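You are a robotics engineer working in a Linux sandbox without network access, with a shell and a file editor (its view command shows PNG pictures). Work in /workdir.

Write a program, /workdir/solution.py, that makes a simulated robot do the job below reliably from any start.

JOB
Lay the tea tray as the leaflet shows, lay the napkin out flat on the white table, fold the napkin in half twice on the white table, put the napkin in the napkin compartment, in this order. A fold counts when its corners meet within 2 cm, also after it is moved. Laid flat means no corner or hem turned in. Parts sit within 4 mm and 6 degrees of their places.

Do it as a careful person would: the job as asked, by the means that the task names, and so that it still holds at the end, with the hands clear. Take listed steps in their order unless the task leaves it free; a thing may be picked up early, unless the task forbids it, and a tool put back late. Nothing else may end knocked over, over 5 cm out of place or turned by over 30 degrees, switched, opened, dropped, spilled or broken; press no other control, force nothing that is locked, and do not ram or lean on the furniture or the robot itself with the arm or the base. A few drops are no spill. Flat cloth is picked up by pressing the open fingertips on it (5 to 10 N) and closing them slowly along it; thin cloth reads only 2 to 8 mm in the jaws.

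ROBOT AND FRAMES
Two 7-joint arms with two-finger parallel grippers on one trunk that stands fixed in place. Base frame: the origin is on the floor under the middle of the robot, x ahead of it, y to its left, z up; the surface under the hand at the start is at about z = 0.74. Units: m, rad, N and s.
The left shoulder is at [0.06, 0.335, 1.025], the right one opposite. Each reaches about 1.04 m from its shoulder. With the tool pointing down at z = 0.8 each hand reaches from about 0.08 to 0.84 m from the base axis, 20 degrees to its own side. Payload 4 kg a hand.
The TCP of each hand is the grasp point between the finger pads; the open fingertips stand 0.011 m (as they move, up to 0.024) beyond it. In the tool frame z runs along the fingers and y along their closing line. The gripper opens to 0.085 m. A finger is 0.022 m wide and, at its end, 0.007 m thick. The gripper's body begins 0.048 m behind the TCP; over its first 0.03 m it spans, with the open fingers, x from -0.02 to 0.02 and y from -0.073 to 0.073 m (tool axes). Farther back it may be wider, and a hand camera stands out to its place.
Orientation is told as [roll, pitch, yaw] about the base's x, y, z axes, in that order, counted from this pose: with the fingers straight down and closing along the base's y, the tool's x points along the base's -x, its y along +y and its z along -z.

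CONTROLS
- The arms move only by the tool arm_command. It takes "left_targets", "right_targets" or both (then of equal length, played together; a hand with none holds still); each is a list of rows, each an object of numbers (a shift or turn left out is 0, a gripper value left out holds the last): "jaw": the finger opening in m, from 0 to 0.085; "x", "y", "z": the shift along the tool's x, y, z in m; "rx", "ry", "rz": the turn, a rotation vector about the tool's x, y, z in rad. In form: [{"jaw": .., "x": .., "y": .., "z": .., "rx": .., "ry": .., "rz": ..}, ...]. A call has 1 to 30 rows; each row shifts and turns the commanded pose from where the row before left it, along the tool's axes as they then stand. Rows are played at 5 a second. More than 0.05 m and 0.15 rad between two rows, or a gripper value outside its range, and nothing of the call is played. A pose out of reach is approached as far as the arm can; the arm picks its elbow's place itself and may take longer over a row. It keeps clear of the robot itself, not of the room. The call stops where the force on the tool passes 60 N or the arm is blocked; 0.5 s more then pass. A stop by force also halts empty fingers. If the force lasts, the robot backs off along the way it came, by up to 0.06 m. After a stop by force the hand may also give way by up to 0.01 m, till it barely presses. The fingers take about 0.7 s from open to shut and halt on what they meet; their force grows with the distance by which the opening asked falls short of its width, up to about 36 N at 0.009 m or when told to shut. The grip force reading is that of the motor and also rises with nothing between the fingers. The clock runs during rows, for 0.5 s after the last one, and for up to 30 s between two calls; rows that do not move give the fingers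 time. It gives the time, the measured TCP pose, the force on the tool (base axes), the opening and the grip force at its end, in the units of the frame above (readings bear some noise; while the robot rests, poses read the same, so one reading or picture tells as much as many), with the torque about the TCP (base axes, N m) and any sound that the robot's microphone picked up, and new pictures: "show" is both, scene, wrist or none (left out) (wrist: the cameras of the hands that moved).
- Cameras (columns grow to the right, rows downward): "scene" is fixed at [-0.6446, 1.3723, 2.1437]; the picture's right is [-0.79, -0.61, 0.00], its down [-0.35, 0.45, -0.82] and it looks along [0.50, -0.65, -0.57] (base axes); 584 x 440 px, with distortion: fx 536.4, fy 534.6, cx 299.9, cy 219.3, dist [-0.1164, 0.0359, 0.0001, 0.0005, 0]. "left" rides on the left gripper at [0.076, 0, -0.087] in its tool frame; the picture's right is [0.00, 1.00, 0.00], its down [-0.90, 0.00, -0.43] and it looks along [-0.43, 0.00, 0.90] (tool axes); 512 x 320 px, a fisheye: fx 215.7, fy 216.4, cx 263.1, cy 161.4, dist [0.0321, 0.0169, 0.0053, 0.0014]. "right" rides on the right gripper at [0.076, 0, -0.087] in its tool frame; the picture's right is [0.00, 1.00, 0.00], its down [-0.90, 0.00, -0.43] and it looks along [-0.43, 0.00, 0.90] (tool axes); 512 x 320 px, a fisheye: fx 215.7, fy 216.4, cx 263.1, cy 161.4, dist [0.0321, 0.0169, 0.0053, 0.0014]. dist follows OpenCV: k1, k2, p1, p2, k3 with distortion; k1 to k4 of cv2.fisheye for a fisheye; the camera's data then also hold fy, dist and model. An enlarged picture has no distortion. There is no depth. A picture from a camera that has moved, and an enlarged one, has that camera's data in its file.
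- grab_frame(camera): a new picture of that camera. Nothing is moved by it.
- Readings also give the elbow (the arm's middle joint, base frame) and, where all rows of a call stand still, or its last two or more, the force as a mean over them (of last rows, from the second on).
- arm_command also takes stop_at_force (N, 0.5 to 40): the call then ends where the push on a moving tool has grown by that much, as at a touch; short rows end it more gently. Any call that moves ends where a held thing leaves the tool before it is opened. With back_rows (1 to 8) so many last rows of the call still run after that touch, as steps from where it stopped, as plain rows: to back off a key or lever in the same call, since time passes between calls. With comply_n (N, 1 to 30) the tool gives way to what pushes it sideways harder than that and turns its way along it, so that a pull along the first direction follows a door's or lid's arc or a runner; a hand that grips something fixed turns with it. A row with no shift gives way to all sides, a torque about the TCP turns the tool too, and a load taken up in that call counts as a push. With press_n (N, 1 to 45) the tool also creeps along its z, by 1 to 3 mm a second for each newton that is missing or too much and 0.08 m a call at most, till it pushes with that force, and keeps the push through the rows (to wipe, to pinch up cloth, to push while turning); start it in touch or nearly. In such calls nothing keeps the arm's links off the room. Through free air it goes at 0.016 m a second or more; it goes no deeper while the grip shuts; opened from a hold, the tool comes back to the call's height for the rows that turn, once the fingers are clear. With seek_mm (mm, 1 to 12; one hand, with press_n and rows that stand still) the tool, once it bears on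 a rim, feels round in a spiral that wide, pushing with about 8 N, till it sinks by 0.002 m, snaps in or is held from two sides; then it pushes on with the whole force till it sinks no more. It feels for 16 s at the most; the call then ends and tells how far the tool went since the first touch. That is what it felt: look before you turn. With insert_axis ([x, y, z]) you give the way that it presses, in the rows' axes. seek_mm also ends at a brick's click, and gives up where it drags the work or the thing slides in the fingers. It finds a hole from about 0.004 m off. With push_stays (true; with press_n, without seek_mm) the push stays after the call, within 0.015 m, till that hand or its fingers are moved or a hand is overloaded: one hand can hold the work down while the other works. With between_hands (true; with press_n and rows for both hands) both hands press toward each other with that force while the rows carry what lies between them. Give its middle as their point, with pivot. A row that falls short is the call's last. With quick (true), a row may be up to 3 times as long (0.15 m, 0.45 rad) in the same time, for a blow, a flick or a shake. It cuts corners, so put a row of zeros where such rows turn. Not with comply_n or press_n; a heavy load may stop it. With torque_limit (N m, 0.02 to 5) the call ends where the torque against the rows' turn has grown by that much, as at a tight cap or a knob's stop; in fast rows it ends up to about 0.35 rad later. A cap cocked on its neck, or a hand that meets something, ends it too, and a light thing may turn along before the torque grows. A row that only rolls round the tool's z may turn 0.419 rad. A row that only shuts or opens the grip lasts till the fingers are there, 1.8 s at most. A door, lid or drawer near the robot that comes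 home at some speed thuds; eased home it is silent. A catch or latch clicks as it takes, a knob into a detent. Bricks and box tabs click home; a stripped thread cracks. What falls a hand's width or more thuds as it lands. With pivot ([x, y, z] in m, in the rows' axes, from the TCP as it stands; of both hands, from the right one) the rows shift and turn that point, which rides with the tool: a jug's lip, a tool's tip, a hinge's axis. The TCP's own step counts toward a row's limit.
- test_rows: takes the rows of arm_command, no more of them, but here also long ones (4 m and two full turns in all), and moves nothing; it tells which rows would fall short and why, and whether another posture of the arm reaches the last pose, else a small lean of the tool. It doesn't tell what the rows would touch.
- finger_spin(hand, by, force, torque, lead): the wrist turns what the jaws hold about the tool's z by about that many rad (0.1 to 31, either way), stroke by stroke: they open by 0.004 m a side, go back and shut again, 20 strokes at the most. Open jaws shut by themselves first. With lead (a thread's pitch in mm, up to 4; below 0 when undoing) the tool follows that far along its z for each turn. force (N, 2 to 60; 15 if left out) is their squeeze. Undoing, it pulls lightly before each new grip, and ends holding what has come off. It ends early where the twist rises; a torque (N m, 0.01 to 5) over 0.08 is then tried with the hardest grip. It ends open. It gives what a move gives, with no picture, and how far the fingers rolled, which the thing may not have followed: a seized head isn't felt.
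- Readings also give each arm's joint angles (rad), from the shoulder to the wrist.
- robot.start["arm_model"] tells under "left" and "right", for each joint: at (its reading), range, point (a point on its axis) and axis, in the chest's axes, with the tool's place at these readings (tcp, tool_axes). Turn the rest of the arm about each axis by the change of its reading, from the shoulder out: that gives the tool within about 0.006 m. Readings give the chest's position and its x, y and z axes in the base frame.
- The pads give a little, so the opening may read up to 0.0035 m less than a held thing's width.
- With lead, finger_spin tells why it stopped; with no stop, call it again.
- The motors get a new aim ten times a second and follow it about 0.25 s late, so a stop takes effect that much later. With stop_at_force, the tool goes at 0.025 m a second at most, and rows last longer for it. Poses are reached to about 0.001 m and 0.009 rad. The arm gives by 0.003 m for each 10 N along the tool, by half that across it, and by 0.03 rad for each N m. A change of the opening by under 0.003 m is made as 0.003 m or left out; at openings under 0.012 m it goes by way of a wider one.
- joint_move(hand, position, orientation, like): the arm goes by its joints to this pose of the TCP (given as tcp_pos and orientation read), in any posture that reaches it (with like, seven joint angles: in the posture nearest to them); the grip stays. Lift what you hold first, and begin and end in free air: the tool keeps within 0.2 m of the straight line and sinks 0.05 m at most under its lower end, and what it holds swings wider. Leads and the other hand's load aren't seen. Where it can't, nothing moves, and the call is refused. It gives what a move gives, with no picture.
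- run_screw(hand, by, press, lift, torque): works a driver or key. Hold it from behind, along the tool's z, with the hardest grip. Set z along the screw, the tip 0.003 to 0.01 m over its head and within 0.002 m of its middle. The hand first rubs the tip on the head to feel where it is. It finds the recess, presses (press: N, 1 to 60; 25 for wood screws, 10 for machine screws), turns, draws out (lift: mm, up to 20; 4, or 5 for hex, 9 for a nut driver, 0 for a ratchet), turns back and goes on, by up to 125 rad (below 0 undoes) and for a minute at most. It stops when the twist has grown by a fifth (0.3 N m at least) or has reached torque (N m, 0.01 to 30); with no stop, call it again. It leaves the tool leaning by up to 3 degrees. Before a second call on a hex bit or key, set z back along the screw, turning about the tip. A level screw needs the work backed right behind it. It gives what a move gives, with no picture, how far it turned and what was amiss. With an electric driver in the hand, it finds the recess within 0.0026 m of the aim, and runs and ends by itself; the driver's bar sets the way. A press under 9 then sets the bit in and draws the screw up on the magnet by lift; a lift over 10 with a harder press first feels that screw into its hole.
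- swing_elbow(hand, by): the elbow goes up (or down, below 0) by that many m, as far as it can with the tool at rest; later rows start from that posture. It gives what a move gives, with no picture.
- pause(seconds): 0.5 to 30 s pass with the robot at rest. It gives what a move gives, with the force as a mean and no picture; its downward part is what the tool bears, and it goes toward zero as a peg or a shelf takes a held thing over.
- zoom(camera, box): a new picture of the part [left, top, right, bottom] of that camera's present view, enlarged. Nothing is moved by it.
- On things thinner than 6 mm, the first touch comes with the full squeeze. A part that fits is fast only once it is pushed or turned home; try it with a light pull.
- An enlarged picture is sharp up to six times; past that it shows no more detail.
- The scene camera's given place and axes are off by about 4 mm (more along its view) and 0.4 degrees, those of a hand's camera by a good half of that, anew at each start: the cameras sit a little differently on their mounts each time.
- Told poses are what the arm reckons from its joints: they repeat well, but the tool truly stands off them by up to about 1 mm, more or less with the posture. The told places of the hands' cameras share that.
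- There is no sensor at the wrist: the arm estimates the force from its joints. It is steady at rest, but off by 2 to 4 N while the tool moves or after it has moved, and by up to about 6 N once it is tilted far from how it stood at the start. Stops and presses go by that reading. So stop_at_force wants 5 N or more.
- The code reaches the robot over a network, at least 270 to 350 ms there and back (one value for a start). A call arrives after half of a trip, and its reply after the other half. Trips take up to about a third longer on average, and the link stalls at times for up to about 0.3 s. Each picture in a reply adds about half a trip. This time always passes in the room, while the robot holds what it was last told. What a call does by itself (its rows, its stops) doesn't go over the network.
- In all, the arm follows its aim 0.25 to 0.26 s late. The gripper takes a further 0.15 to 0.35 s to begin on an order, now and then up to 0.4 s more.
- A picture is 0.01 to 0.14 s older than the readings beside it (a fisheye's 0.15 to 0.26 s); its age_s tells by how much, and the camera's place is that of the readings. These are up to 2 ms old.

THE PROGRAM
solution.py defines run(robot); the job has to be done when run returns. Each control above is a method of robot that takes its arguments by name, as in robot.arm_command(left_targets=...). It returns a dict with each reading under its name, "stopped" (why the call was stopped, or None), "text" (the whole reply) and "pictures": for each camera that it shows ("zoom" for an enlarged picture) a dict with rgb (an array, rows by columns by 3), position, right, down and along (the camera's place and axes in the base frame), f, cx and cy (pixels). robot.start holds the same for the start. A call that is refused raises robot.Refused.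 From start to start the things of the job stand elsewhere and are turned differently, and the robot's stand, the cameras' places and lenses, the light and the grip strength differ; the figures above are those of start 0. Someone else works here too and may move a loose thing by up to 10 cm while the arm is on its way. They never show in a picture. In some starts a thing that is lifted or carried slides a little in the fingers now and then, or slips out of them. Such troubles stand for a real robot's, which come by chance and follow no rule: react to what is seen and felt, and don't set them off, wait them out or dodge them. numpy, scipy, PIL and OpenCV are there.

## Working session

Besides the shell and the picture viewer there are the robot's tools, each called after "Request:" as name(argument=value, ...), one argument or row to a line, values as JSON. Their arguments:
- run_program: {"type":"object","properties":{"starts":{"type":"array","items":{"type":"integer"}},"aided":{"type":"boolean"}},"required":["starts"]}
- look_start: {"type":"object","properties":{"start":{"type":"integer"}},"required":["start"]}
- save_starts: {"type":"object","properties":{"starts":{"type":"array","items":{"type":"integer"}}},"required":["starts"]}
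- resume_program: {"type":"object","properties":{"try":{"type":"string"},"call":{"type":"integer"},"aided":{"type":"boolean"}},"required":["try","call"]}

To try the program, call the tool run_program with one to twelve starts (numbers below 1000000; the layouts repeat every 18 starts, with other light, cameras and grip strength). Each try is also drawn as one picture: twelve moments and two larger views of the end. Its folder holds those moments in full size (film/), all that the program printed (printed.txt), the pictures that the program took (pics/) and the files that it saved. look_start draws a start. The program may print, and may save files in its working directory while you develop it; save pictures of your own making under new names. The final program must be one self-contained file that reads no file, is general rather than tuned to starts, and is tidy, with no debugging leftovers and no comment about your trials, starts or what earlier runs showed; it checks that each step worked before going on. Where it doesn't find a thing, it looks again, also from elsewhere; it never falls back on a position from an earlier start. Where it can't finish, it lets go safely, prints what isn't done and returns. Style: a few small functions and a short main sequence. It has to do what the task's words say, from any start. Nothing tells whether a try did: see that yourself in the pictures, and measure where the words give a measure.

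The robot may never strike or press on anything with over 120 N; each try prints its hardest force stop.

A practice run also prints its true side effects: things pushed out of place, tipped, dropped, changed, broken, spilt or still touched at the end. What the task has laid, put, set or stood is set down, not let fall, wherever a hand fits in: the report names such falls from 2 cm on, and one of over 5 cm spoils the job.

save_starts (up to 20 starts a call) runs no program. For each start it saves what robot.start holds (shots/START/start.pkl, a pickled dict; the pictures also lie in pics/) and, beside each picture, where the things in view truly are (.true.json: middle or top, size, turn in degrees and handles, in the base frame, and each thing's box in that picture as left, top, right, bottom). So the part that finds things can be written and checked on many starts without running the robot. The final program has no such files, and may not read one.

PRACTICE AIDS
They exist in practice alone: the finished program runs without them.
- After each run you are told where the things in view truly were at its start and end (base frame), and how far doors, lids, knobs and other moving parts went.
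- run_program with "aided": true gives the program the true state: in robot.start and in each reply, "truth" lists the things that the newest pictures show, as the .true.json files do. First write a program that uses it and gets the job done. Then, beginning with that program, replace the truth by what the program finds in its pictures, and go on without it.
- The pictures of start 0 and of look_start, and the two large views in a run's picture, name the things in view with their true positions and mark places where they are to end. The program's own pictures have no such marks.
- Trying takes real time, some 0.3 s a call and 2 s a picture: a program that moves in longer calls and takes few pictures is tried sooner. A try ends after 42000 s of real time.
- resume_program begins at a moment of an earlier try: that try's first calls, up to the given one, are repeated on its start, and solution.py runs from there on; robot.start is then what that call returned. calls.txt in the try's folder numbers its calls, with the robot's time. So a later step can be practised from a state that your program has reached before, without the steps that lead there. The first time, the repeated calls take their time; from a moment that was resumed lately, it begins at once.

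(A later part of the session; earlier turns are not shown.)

```bash
cd /workdir && ls && wc -l src/*.py && cat mk.sh && cat src/main.py && cat src/m6.py && cat src/hooks.py
```

```text
__pycache__
jaw.py
kin.py
ld.py
lg.sh
lg2.sh
lib.py
meas.py
mk.sh
mk1.py
mock.py
mont.py
pics
runs
seq.py
shots
show.sh
solution.py
src
src_ctx10
src_ctx4
src_ctx5
src_ctx6
src_ctx7
src_ctx8
src_ctx9
start0
tmp
tools_mont.py
   178 src/base.py
    76 src/base0.py
   445 src/cloth.py
   368 src/core.py
   131 src/dev.py
    29 src/e1.py
    18 src/e10.py
    17 src/e11.py
    17 src/e12.py
    13 src/e13.py
     9 src/e14.py
    20 src/e15.py
    13 src/e16.py
    20 src/e17.py
    29 src/e2.py
    24 src/e3.py
    28 src/e4.py
    38 src/e5.py
    27 src/e6.py
    18 src/e7.py
    19 src/e8.py
    13 src/e9.py
    12 src/f1.py
    26 src/f2.py
    30 src/f3.py
    22 src/f4.py
    28 src/f5.py
    16 src/f6.py
   169 src/fold.py
    38 src/g1.py
    14 src/g2.py
    11 src/g3.py
    27 src/g4.py
    12 src/g5.py
    17 src/h1.py
   136 src/hooks.py
    39 src/k1.py
    36 src/k2.py
    17 src/m1.py
    40 src/m2.py
    25 src/m3.py
    17 src/m4.py
    15 src/m5.py
    28 src/m6.py
    45 src/main.py
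    23 src/s1.py
    24 src/t1.py
   302 src/tray.py
     7 src/ys.py
  2726 total
#!/bin/bash
cd /workdir; rm -rf tmp/var; mkdir -p tmp/var; chmod 777 tmp/var
cat $(for f in core "$@"; do echo src/$f.py; done) > solution.py; python3 -m py_compile solution.py; date


# ---------------------------------------------------------------- the job

def put_napkin_away(rig, tray):
    """Lay the napkin flat, fold it twice and stow it; after a setback all three are done anew."""
    for count in range(5):
        napkin = Folder(rig, tray.xy, 0.0015 * count)
        cloth = napkin.spread()
        try:
            square = napkin.fold(cloth)
            tray.measure()
            napkin.stow(square, tray.compartment())
            return
        except Setback as setback:
            print("Folding and stowing the napkin:", setback)
            napkin.recover()
    raise Setback("the napkin could not be folded and stowed")


def check_tray(tray):
    """Look once more at the parts that show from above, and set right any that has been shifted."""
    tray.measure()
    for part in PARTS:
        if all(other.on != part.name for other in PARTS):
            tray.lay(part)


def run(robot):
    rig = Rig(robot)
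    left_to_do = ["lay the tea tray", "lay the napkin flat, fold it twice and put it in its compartment", "check the tray"]
    try:
        rig.settle()
        rig.go("left", Pose(np.array([0.42, 0.5, 1.05]), np.pi, jaw=0.085))
        tray = Tray(rig)
        for part in PARTS:
            tray.lay(part)
        left_to_do.pop(0)
        put_napkin_away(rig, tray)
        left_to_do.pop(0)
        check_tray(tray)
        print("The tray is laid and the folded napkin lies in its compartment.")
    except Setback as setback:
        print(f"Stopped, as {setback}. Not done:", "; ".join(left_to_do))
    rig.attempt({h: [raised(rig.pose(h), max(0.02, TABLE_Z + 0.3 - rig.pose(h).p[2]))._replace(jaw=0.085)] for h in HANDS})
def run(robot):
    rig = Rig(robot); CAP[0]=5600
    rig.settle()
    try:
        rig.go('left', Pose(np.array([0.42,0.5,1.05]), np.pi, jaw=.085))
        tray=Tray(rig)
        for part in PARTS: tray.lay(part)
        tray_note(rig,tray)
        nap=Folder(rig,tray.xy)
    except Setback as e:
        log('TRAY FAILED',e); return
    for cycle in range(4):
        try:
            cloth=nap.spread()
            log('FLAT')
            if cycle==0: nap.take_measure(cloth); cloth=nap.find()
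            square=nap.fold(cloth)
            close_looks(nap,square,'left',TABLE_Z+0.003)
            square=nap.stow(square,tray.xy-0.06*X)
            close_looks(nap,square,'right',FLOOR_Z+0.003)
            log('DONE real %.0f'%(time.time()-T0))
            if time.time()-T0>4000: break
        except Setback as e:
            log('SETBACK',e); nap.recover()
        except TimeUp:
            log('TIME UP'); break
    nap.clear()
    tray_note(rig,tray)


# ---- development hooks
import time, os, builtins, json
T0=time.time(); N=[0]; RIG=[None]
def log(*a):
    with open('log.txt','a') as f: builtins.print(*a,file=f)
def print(*a): log('PRINT',*a)
def tr(rig,name):
    t=[t for t in (getattr(rig,'reply',{}).get('truth') or rig.robot.start.get('truth') or []) if t['name']==name]
    return t[0] if t else None
def variant(n):
    for k in range(1000):
        try: os.mkdir(f'/workdir/tmp/var/{k}'); return k%n
        except FileExistsError: pass
def rep(rig,tag,hands=HANDS):
    r=rig.last
    log(tag,'t',r.get('time'),'real %.0f'%(time.time()-T0),*[f"| {h[0]} jaw {1000*r[h+'_gripper_width']:.1f} p {np.round(r[h+'_tcp_pos'],3).tolist()} yaw {np.degrees(rig.pose(h).yaw):.0f} tilt {np.degrees(norm(rig.pose(h).tilt)):.0f} F {np.round(r[h+'_contact_force']).astype(int).tolist()}" for h in hands])
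def hook(cls,name,before=None,after=None):
    f=getattr(cls,name)
    def g(self,*a,**k):
        if before: before(self,*a,**k)
        r=f(self,*a,**k)
        if after: after(self,r,*a,**k)
        return r
    setattr(cls,name,g)
hook(Rig,'__init__',after=lambda s,r,*a: RIG.__setitem__(0,s))
WALL=[]
def _played(s,r,*a,**k):
    if not WALL: t=tr(s,'white table'); WALL.append(t['top'][1]-0.69 if t else -9)
    if s.last['right_elbow'][1]-WALL[0]<0.13: log('  ELBOW gap %.3f'%(s.last['right_elbow'][1]-WALL[0]),'t',s.last['time'])
    if r: log('  STOPPED',r[:110])
    for l in s.last['text'].split('\n'):
        if 'out of reach' in l: log('  REACH t',s.last['time'],l[:5],l[l.find('row'):][:160],s.last[l[:5].strip()+'_joint angles'] if l[:5].strip() in HANDS else '')
hook(Rig,'play',after=_played)
def corner_note(n):
    c=np.array(n['own_corners']); d=norm(c[:,None]-c[None])
    if d.max()<0.08:
        c=c[ORDER or np.argsort(-c[:,2])]; e=np.round(1000*(c-c.mean(0))).astype(int)
        return 'SPREAD %.0f x %s y %s z %s'%(1000*d.max(),e[:,0].tolist(),e[:,1].tolist(),np.round(1000*(c[:,2]-TABLE_Z)).astype(int).tolist())
    if n['lies_open']>0.4 and np.sort(d,1)[:,1].max()<0.05:
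        pr=[(ORDER[1],ORDER[0]),(ORDER[2],ORDER[3])] if ORDER else [(i,j) for i in range(4) for j in range(i) if d[i,j]<0.05]
        return 'PAIRS %s'%[np.round(1000*(c[i]-c[j])).astype(int).tolist() for i,j in pr]
    return 'open %.2f hems %s z %s'%(n['lies_open'],np.round(1000*norm(c-np.roll(c,1,0))).astype(int).tolist(),np.round(1000*(c[:,2]-TABLE_Z)).astype(int).tolist())
def _cloth(s,r,plan):
    if plan.xy.shape[0]<180: return
    im=np.ascontiguousarray(np.clip(plan.colours()[...,::-1]*170,0,255).astype(np.uint8))
    ij=lambda q:tuple(int(round(v)) for v in ((np.array(q[:2])-plan.xy[0,0])/plan.res)[::-1])
    for q in s.outline[::4]: cv2.circle(im,ij(q),0,(0,0,255))
    n=tr(RIG[0],'napkin')
    if n:
        for k,q in enumerate(n['own_corners']): cv2.circle(im,ij(q),4,(255,0,0),1); cv2.putText(im,str(k),tuple(np.add(ij(q),(5,0)).tolist()),0,0.5,(255,0,0))
    lo=np.maximum(np.array(ij(s.outline.min(0)))-30,0); hi=np.array(ij(s.outline.max(0)))+30
    cv2.imwrite(f'v{N[0]:02d}.png',im[lo[1]:hi[1],lo[0]:hi[0]])
    try:
        log('VIEW',N[0],'t',RIG[0].last.get('time'),'area %.2f'%s.share,'sides',np.round(1000*norm(s.corners()-np.roll(s.corners(),1,0))).astype(int).tolist(),'misfit',np.round(1000*np.array(s.misfit(NAPKIN))).astype(int).tolist()[:2],
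        'over %.0f %.0f'%(1000*s.overhang(-X),1000*s.overhang(Y)) if s.share<0.6 else '',corner_note(n) if n else '','top %.0f'%(1000*(n['top_z']-TABLE_Z)) if n else '')
    except Exception as e: log('VIEW',N[0],e)
    N[0]+=1
def tray_note(rig,tray):
    rig.reply=rig.robot.grab_frame(camera='scene'); out=[]
    t=tr(rig,'tea tray')
    for p in PARTS:
        n=tr(rig,p.name)
        if n and t: out.append('%.1f'%(1000*norm(np.array(n['centre'][:2])-t['centre'][:2]-p.place)))
    log('TRAY off',*out,'real %.0f'%(time.time()-T0))
class _Spy:
    def __init__(s,robot): s.r=robot
    def __getattr__(s,k): return getattr(s.r,k)
    def zoom(s,**k):
        RIG[0].reply=s.r.zoom(**k); return RIG[0].reply
    def swing_elbow(s,**k):
        e=RIG[0].last['right_elbow']; r=s.r.swing_elbow(**k); log('  swing',np.round(e,2).tolist(),'->',np.round(r['right_elbow'],2).tolist()); return r
    def joint_move(s,**k):
        log('  settle',k['hand'],RIG[0].last[k['hand']+'_joint angles']); return s.r.joint_move(**k)
hook(Rig,'__init__',after=lambda s,r,robot: setattr(s,'robot',_Spy(robot)))
if 'Cloth' in globals():
    hook(Cloth,'__init__',after=_cloth)
    hook(Hands,'stretch',after=lambda s,r,span: log('  stretch to %.3f got %.3f'%(span,s.span())))
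    for _n in ('untangle','lay_by','unbend','fold_once','fold_twice','stow'): hook(Folder,_n,before=lambda s,*a,_n=_n,**k: log('DO',_n,'real %.0f'%(time.time()-T0),*([np.round(a[0].inward,1).tolist()] if _n=='lay_by' else [])))
    hook(Hands,'pinch',after=lambda s,r,spots,**k: rep(s.rig,'  pinched',list(spots)))
VAR={}; ORDER=[]; SN=[0]
def snap(rig,tag,cam='right'):
    rig.reply=rig.robot.grab_frame(camera=cam); n=tr(rig,'napkin')
    cv2.imwrite(f's{SN[0]:02d}_{tag}.png',rig.reply['pictures'][cam]['rgb'][...,::-1]); SN[0]+=1
    if n: log('   snap',tag,'jaw %.1f'%(1000*rig.width(cam)),corner_note(n))
def _order(s,*a):
    c=np.array(tr(s.rig,'napkin')['own_corners']); r=np.argsort(c[:,1]); R,L=sorted(r[:2],key=lambda i:c[i,0]),sorted(r[2:],key=lambda i:c[i,0])
    ORDER[:]=[int(i) for i in (R[1],R[0],L[0],L[1])]; log('ORDER ABCD',ORDER,'z',np.round(1000*(c[ORDER,2]-TABLE_Z)).astype(int).tolist())
if 'Folder' in globals():
    hook(Folder,'fold_once',before=lambda *a: _order(*a))
    hook(Folder,'spread',before=lambda s: ORDER.clear())
    hook(Folder,'find_edge',after=lambda s,r,*a: log('edge err %.1f'%(1000*(r-tr(s.rig,'white table')['top'][0]+0.35))))
    STAGE=['']; REF=[None]; CAP=[1e9]; ZN=[0]
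    def trace(rig,tag,cam='left'):
        rig.reply=rig.robot.grab_frame(camera=cam); n=tr(rig,'napkin')
        if n and ORDER:
            c=np.array(n['own_corners'])[ORDER]
            if REF[0] is None: REF[0]=at(c[3],TABLE_Z)
            e=np.round(1000*(c-REF[0])).astype(int); d=norm(c[:,None]-c[None]).max()
            log('   tr %-9s'%tag,'jaws %.1f %.1f'%(1000*rig.width('left'),1000*rig.width('right')),'B-A',(e[1]-e[0]).tolist(),'C-D',(e[2]-e[3]).tolist(),'D',e[3].tolist(),*(['A-D',(e[0]-e[3]).tolist(),'S %.0f'%(1000*d)] if d<0.06 else []))
    def stage(name):
        def f(s,*a,**k): STAGE[0]=name; REF[0]=None
        return f
    hook(Folder,'fold_twice',before=stage('fold2'),after=stage(''))
    hook(Folder,'stow',before=stage('stow'),after=stage(''))
    hook(Folder,'recover',before=stage(''))
    hook(Hands,'check_hold',after=lambda s,r,hands,*a: STAGE[0] and trace(s.rig,STAGE[0]))
    hook(Hands,'let_go',after=lambda s,r,hands,*a: STAGE[0] and trace(s.rig,'let '+hands[0]))
    def _looked(s,pic,hand,centre,half):
        n=tr(s,'napkin')
        with open('looks.jsonl','a') as f: builtins.print(json.dumps(dict(k=ZN[0],view=N[0],stage=STAGE[0],hand=hand,centre=centre.tolist(),half=half,order=list(ORDER),napkin=n,cam={k:np.array(v).tolist() for k,v in pic.items() if k!='rgb'})),file=f)
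        ZN[0]+=1
    hook(Rig,'look',after=_looked)
    def _near(s,r,xy,out):
        n=tr(RIG[0],'napkin')
        if n and ORDER:
            c=np.array(n['own_corners'])[ORDER]; c=c[norm(c[:,:2]-r)<0.035]
            log('   corner seen; true at',np.round(1000*(c[:,:2]-r)).astype(int).tolist())
    hook(Cloth,'corner_near',after=_near)
    class TimeUp(Exception): pass
    def _cap(s):
        if time.time()-T0>CAP[0]: raise TimeUp()
    hook(Folder,'find',before=_cap)
    def close_looks(s,square,hand,z):
        c=square.corners(); STAGE[0]='close'
        for w in (Y-X,-Y-X):
            try: s.see(hand,c[np.argmax(c@w)],0.05,z)
            except Setback as e: log('close look',e)
        STAGE[0]=''
    def _gap(s,r,xy,inward):
        c=np.array(tr(RIG[0],'napkin')['own_corners']); k=np.argmin(norm(c[:,:2]-xy))
        GAPS.append('c%d gap %.1f z %.0f in %.0f'%(k,1000*r.gap,1000*(c[k,2]-TABLE_Z),1000*(c[k,:2]-r.xy)@inward))
    GAPS=[]
    hook(Cloth,'corner',after=_gap)
    hook(Folder,'bent_corners',before=lambda *a: GAPS.clear(),after=lambda *a: log('  gaps',' | '.join(GAPS)))
```

```bash
cd /workdir && cat src/core.py
```

```text
from collections import namedtuple
from itertools import permutations

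import cv2
import numpy as np
from scipy.optimize import least_squares
from scipy.spatial.transform import Rotation

HANDS = ("left", "right")
SIDE = {"left": 1, "right": -1}
SHOULDER = {h: np.array([0.06, 0.335 * SIDE[h], 1.025]) for h in HANDS}
WRIST = 0.31                  # from the TCP to the wrist centre
NEAR, REACH = 0.27, 0.715     # from the shoulder to the wrist centre
TIPS = 0.024                  # from the TCP to the shut fingertips
CAMERA = np.array([0.076, 0, -0.087])
DOWN = np.diag([-1.0, 1.0, -1.0])
POSTURE = [0.1, 0.1, 0.0, 1.5, 0.0, 1.5, 1.5]
TABLE_Z = 0.74
X, Y = np.eye(2)

# Balls (x, y, z, radius in tool axes) that stand for the hand, its camera and the wrist.
HAND_BALLS = np.array([
    [0, 0.02, -0.005, 0.02], [0, -0.02, -0.005, 0.02], [0, 0.04, -0.06, 0.027], [0, -0.04, -0.06, 0.027],
    [0, 0, -0.11, 0.045], [0, 0, -0.18, 0.048], [0, 0, -0.25, 0.05], [0, 0, -0.31, 0.065],
    [0.076, 0, -0.095, 0.028], [0.06, 0.025, -0.17, 0.03], [0.06, -0.025, -0.17, 0.03], [-0.05, 0, -0.11, 0.025]])

# tilt is a level vector: the way the fingers lean, as long as the angle.
Pose = namedtuple("Pose", "p yaw tilt jaw", defaults=(np.zeros(2), None))


class Setback(Exception):
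    """A step did not work; the caller looks again and starts it anew."""


class OutOfReach(Setback):
    """No hand pose was found for a step; nothing has moved."""


# ---------------------------------------------------------------- geometry

def norm(v):
    return np.linalg.norm(v, axis=-1)


def unit(v):
    return np.asarray(v, float) / (norm(v) + 1e-12)


def heading(v):
    return float(np.arctan2(v[1], v[0]))


def toward(angle):
    return np.array([np.cos(angle), np.sin(angle)])


def turned(v, angle):
    return norm(v) * toward(heading(v) + angle)


def wrap(a, middle=0.0, period=2 * np.pi):
    return (a - middle + period / 2) % period - period / 2 + middle


def at(xy, z):
    return np.array([xy[0], xy[1], z])


def shifted(pose, xy=(0, 0), dz=0.0):
    return pose._replace(p=pose.p + at(xy, dz))


def raised(pose, dz):
    return shifted(pose, dz=dz)


def axes(pose):
    lean = Rotation.from_rotvec([pose.tilt[1], -pose.tilt[0], 0.0])
    return (lean * Rotation.from_euler("z", pose.yaw)).as_matrix() @ DOWN


def posed(p, R, yaw):
    """The pose with these axes, its yaw counted near a given one."""
    pose = Pose(p, 0.0, unit(R[:2, 2]) * np.arctan2(norm(R[:2, 2]), -R[2, 2]))
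    return pose._replace(yaw=wrap(-heading((axes(pose).T @ R)[:, 0]), yaw))


def fingertips(pose):
    return pose.p + TIPS * axes(pose)[:, 2]


def leaned(pose, lean):
    """The pose turned about its shut fingertips, so that the fingers lean that much more."""
    R = Rotation.from_rotvec([lean[1], -lean[0], 0.0]).as_matrix() @ axes(pose)
    return posed(fingertips(pose) - TIPS * R[:, 2], R, pose.yaw)._replace(jaw=pose.jaw)


def opened(pose, jaw):
    """The pose with the fingers opened; if one of them lies lower, it stays where it is."""
    R = axes(pose)
    return pose._replace(p=pose.p + R[:, 1] * np.clip(2 * R[2, 1], -1, 1) * jaw / 2 + R[:, 2] * 1.5 * jaw ** 2, jaw=jaw)


def arm_span(hand, pose):
    """From the shoulder to the wrist centre."""
    return pose.p - WRIST * axes(pose)[:, 2] - SHOULDER[hand]


def mid_yaw(hand, pose):
    """The yaw at which the wrist is in the middle of its range."""
    return heading(arm_span(hand, pose)) + np.pi * SIDE[hand]


def in_reach(hand, pose):
    """The pose, leaned as far as the arm needs to get there."""
    out = unit((pose.p - SHOULDER[hand])[:2])
    while norm(pose.tilt) < 1.3:
        span = norm(arm_span(hand, pose))
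        if NEAR <= span <= REACH:
            break
        pose = pose._replace(tilt=pose.tilt + 0.004 * np.sign(span - NEAR) * out)
    return pose


def blend(a, b, s):
    return Pose(*(u + s * (v - u) for u, v in zip(a[:3], b[:3])), b.jaw)


def fingertips_on(xy, z, yaw, pitch, jaw=0.0):
    """The pose that has the lowest edge of the fingertips at a height, the fingers pitched about their closing line."""
    pose = Pose(np.zeros(3), yaw, pitch * toward(yaw))
    return pose._replace(p=at(xy, z + 0.011 * abs(np.sin(pitch))) - (TIPS - 1.5 * jaw ** 2) * axes(pose)[:, 2])


def row_between(a, b):
    R = axes(a)
    step = (*(R.T @ (b.p - a.p)), *Rotation.from_matrix(R.T @ axes(b)).as_rotvec())
    row = dict(zip(("x", "y", "z", "rx", "ry", "rz"), map(float, step)))
    return row if b.jaw is None else {**row, "jaw": float(np.clip(b.jaw, 0, 0.085))}


def hand_balls(pose):
    return pose.p + HAND_BALLS[:, :3] @ axes(pose).T


def hand_gap(a, b):
    return (norm(hand_balls(a)[:, None] - hand_balls(b)) - HAND_BALLS[:, 3] - HAND_BALLS[:, 3, None]).min()


# ---------------------------------------------------------------- pictures

def project(pic, points):
    """The pixels at which a hand camera's picture shows these points."""
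    rays = (points - pic["position"]) @ np.array([pic["right"], pic["down"], pic["along"]]).T
    if pic.get("model") == "fisheye":
        r = norm(rays[..., :2]) + 1e-12
        t = np.arctan2(r, rays[..., 2])
        scale = t * (1 + sum(k * t ** (2 * i + 2) for i, k in enumerate(pic["dist"]))) / r
    else:
        scale = 1 / np.maximum(rays[..., 2], 1e-6)
    return rays[..., :2] * scale[..., None] * [pic["f"], pic.get("fy", pic["f"])] + [pic["cx"], pic["cy"]]


def remounted(pic, mount):
    """The picture, its camera shifted by mount[:3] and turned by mount[3:] in its own axes."""
    R = np.array([pic["right"], pic["down"], pic["along"]]).T
    new_axes = (R @ Rotation.from_rotvec(mount[3:]).as_matrix()).T
    return {**pic, "position": pic["position"] + R @ mount[:3], **dict(zip(("right", "down", "along"), new_axes))}


class Plan:
    """A picture redrawn as a map of a level plane: rows run along x, columns along y."""

    def __init__(self, pic, centre, half, z, res=0.001):
        steps = np.arange(-round(half / res), round(half / res) + 1) * res
        self.res = res
        self.xy = np.stack(np.meshgrid(centre[0] + steps, centre[1] + steps, indexing="ij"), -1)
        pixels = project(pic, np.dstack([self.xy, np.full(self.xy.shape[:2], z)]))
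        self.rgb = cv2.remap(pic["rgb"], pixels.astype(np.float32), None, cv2.INTER_LINEAR).astype(np.float32)

    def colours(self):
        """The map's colours as parts of the white table's."""
        rgb = cv2.GaussianBlur(self.rgb, (0, 0), 0.7)
        grey = rgb[(rgb.min(2) > 0.72 * rgb.max(2)) & (rgb.sum(2) > 150)]
        return rgb / (np.median(grey, 0) if len(grey) else 255.0)


class Shape:
    """The outline of the largest patch that a mask marks in a map."""

    def __init__(self, plan, mask, name):
        mask = cv2.morphologyEx(mask.astype(np.uint8), cv2.MORPH_OPEN, np.ones((3, 3), np.uint8))
        mask = cv2.morphologyEx(mask, cv2.MORPH_CLOSE, cv2.getStructuringElement(cv2.MORPH_ELLIPSE, (13, 13)))
        contour = max(cv2.findContours(mask, cv2.RETR_EXTERNAL, cv2.CHAIN_APPROX_NONE)[0], key=cv2.contourArea, default=None)
        if contour is None or cv2.contourArea(contour) * plan.res ** 2 < 0.002:
            raise Setback(f"the {name} is not in view")
        self.inside = plan.xy[cv2.drawContours(0 * mask, [contour], -1, 1, -1) > 0]
        self.outline = plan.xy[contour[:, 0, 1], contour[:, 0, 0]]
        self.centre = self.inside.mean(0)
        self.cell = plan.res ** 2
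        self.area = len(self.inside) * self.cell

    def corners(self):
        """Where the lines along the four sides meet, in order round the shape."""
        corners = cv2.boxPoints(cv2.minAreaRect(self.outline.astype(np.float32))).astype(float)
        for _ in range(2):
            lines = []
            for a, b in zip(corners, np.roll(corners, -1, 0)):
                way = unit(b - a)
                across = np.array([-way[1], way[0]])
                s, t = (self.outline - a) @ way, (self.outline - a) @ across
                on_side = (abs(t) < 0.03) & (s > 0.02) & (s < norm(b - a) - 0.02)
                slope, shift = np.polyfit(s[on_side], t[on_side], 1) if on_side.sum() > 20 else (0, 0)
                lines.append((across - slope * way, (across - slope * way) @ a + shift))
            corners = np.array([np.linalg.solve([m[0], n[0]], [m[1], n[1]]) for m, n in zip(lines[-1:] + lines, lines)])
        return corners

    def sides(self):
        return norm(self.corners() - np.roll(self.corners(), 1, 0))

    def farthest(self, way):
        return self.outline[np.argmax(self.outline @ way)]

    def misfit(self, side):
        """How far the outline is from a square with this side: at its corners, along its sides and in its size."""
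        corners = self.corners()
        return (max(norm(self.outline - c).min() for c in corners),
                max(abs(cv2.pointPolygonTest(corners.astype(np.float32), tuple(p), True)) for p in self.outline[::5]),
                abs(self.sides() - side).max())

    def middle_line(self, way):
        """The middles of the two opposite sides that lie most nearly along way from each other, the leading one first."""
        corners = self.corners()
        middles = (corners + np.roll(corners, 1, 0)) / 2
        k = np.argmax([unit(m - corners.mean(0)) @ way for m in middles])
        return middles[k], middles[k - 2]


# ---------------------------------------------------------------- the robot

class Rig:
    """Moves the hands through poses and takes their pictures."""

    def __init__(self, robot):
        self.robot = robot
        self.last = robot.start
        self.mount = {h: np.zeros(6) for h in HANDS}

    def pose(self, hand):
        R = Rotation.from_euler("xyz", self.last[hand + "_orientation"]).as_matrix() @ DOWN
        pose = posed(np.array(self.last[hand + "_tcp_pos"], float), R, 0.0)
        return pose._replace(yaw=wrap(pose.yaw, mid_yaw(hand, pose) - SIDE[hand] * self.last[hand + "_joint angles"][6]))

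    def width(self, hand):
        return self.last[hand + "_gripper_width"]

    def settle(self, leeway=0.0):
        """Bring the arms into their usual posture, elbows up and wrists unwound, unless they are that near it."""
        for hand in ("right", "left"):
            s = SIDE[hand]
            if abs(np.array(self.last[hand + "_joint angles"]) - POSTURE)[1:6].max() >= leeway:
                try:
                    self.last = self.robot.joint_move(hand=hand, position=[0.41, 0.30 * s, 1.10], orientation=[0.0, 0.0, s * np.pi / 2], like=POSTURE)
                except self.robot.Refused as refusal:
                    print("Settling the arms:", refusal)

    def tuck_elbow(self):
        """Bring the right elbow up if it has swung out toward the wall."""
        elbow = self.last["right_elbow"] - SHOULDER["right"]
        outward = unit(np.cross(arm_span("right", self.pose("right")), [0, 0, 1]))
        if elbow[1] < -0.05 and elbow @ outward > 0.07:
            try:
                self.last = self.robot.swing_elbow(hand="right", by=0.15)
            except self.robot.Refused as refusal:
                print("Raising the elbow:", refusal)

    def rows(self, ways, step):
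        """Rows that take the hands through their ways of poses, in step with each other."""
        now = {h: self.pose(h) for h in ways}
        rows = {h: [] for h in ways}
        for goals in zip(*ways.values()):
            goals = {h: in_reach(h, g) for h, g in zip(ways, goals)}
            count = int(max(norm(g.p - now[h].p) / step for h, g in goals.items())) + 1
            while True:
                stops = {h: [now[h]] + [in_reach(h, blend(now[h], g, (k + 1) / count)) for k in range(count)] for h, g in goals.items()}
                new = {h: [row_between(a, b) for a, b in zip(s, s[1:])] for h, s in stops.items()}
                turn = max(max(norm([r["rx"], r["ry"], r["rz"]]) for n in new.values() for r in n),
                           max(abs(g.yaw - now[h].yaw) / count for h, g in goals.items()))
                if turn < 0.145 or count > 90:
                    break
                count = max(count + 1, int(count * turn / 0.145))
            for h in ways:
                rows[h] += new[h]
            now = goals
        return rows

    def play(self, rows, **options):
        """Play rows; tells why they were stopped, if they were."""
        for i in range(0, max(map(len, rows.values())), 30):
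            if "right" in rows:
                self.tuck_elbow()
            try:
                self.last = self.robot.arm_command(**{h + "_targets": r[i:i + 30] for h, r in rows.items()}, **options)
            except self.robot.Refused as refusal:
                return str(refusal)
            if self.last["stopped"]:
                break
        return self.last["stopped"]

    def attempt(self, ways, step=0.047, **options):
        return self.play(self.rows(ways, step), **options)

    def move(self, ways, step=0.047):
        """Go all the way, or raise a Setback."""
        stopped = self.attempt(ways, step)
        if stopped:
            raise Setback(stopped)
        for hand, way in ways.items():
            if norm(self.pose(hand).p - way[-1].p) > 0.02:
                raise Setback(f"the {hand} hand did not get to its place")

    def go(self, hand, *way, step=0.047):
        self.move({hand: way}, step)

    def look(self, hand, centre, half):
        """An enlarged picture of what lies within half of a point."""
        pose = self.pose(hand)
        R = axes(pose)
        lens = dict(position=pose.p + R @ CAMERA, right=R[:, 1], down=R @ [-0.902, 0, -0.431], along=R @ [-0.431, 0, 0.902],
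                    f=215.7, cx=263.1, cy=161.4, model="fisheye", dist=[0.0321, 0.0169, 0.0053, 0.0014])
        pixels = project(lens, centre + half * np.array([at(toward(a), 0) for a in np.arange(16) * np.pi / 8]))
        box = np.clip([*pixels.min(0), *pixels.max(0)], 0, [512, 320, 512, 320])
        if min(box[2:] - box[:2]) < 20:
            raise Setback(f"the {hand} camera looks the wrong way")
        reply = self.robot.zoom(camera=hand, box=[int(b) for b in box])
        return remounted(reply["pictures"]["zoom"], self.mount[hand])

    def calibrate(self, hand, centre, half, shape):
        """Work out how the camera sits on the hand from three views of a thing with four corners; tells these, the near right one first."""
        pictures, seen = [], []
        for quarters, height in ((3, 0.34), (2, 0.42), (1, 0.34)):
            self.go(hand, viewpoint(hand, centre, height, SIDE[hand] * quarters * np.pi / 2))
            self.mount[hand] = np.zeros(6)
            pictures.append(self.look(hand, centre, half))
            corners = shape(Plan(pictures[-1], centre, half, centre[2])).corners()
            seen.append(corners[np.argsort([wrap(heading(c - centre[:2])) for c in corners])])

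        def pixels(pic, corners):
            return project(pic, np.c_[corners.reshape(4, 2), np.full(4, centre[2])]).ravel()

        def errors(v):
            return np.concatenate([150 * v[:6]] + [pixels(remounted(p, v[:6]), v[6:]) - pixels(p, c) for p, c in zip(pictures, seen)])

        best = least_squares(errors, np.r_[np.zeros(6), seen[1].ravel()], loss="soft_l1").x
        self.mount[hand] = best[:6]
        return best[6:].reshape(4, 2)


def viewpoint(hand, xy, height, yaw=None):
    """The pose that holds the camera over a point, with the open fingers as far out of the way as the arm's reach allows."""
    out = unit(xy[:2] - SHOULDER[hand][:2])
    yaw = heading(out) + np.pi * SIDE[hand] if yaw is None else yaw
    for lean in np.arange(0, 1.0, 0.02):
        pose = Pose(np.zeros(3), yaw, lean * out - 0.17 * toward(yaw), 0.085)
        pose = pose._replace(p=at(xy, TABLE_Z + height) - axes(pose) @ CAMERA)
        if norm(arm_span(hand, pose)) < REACH:
            break
    return pose
```

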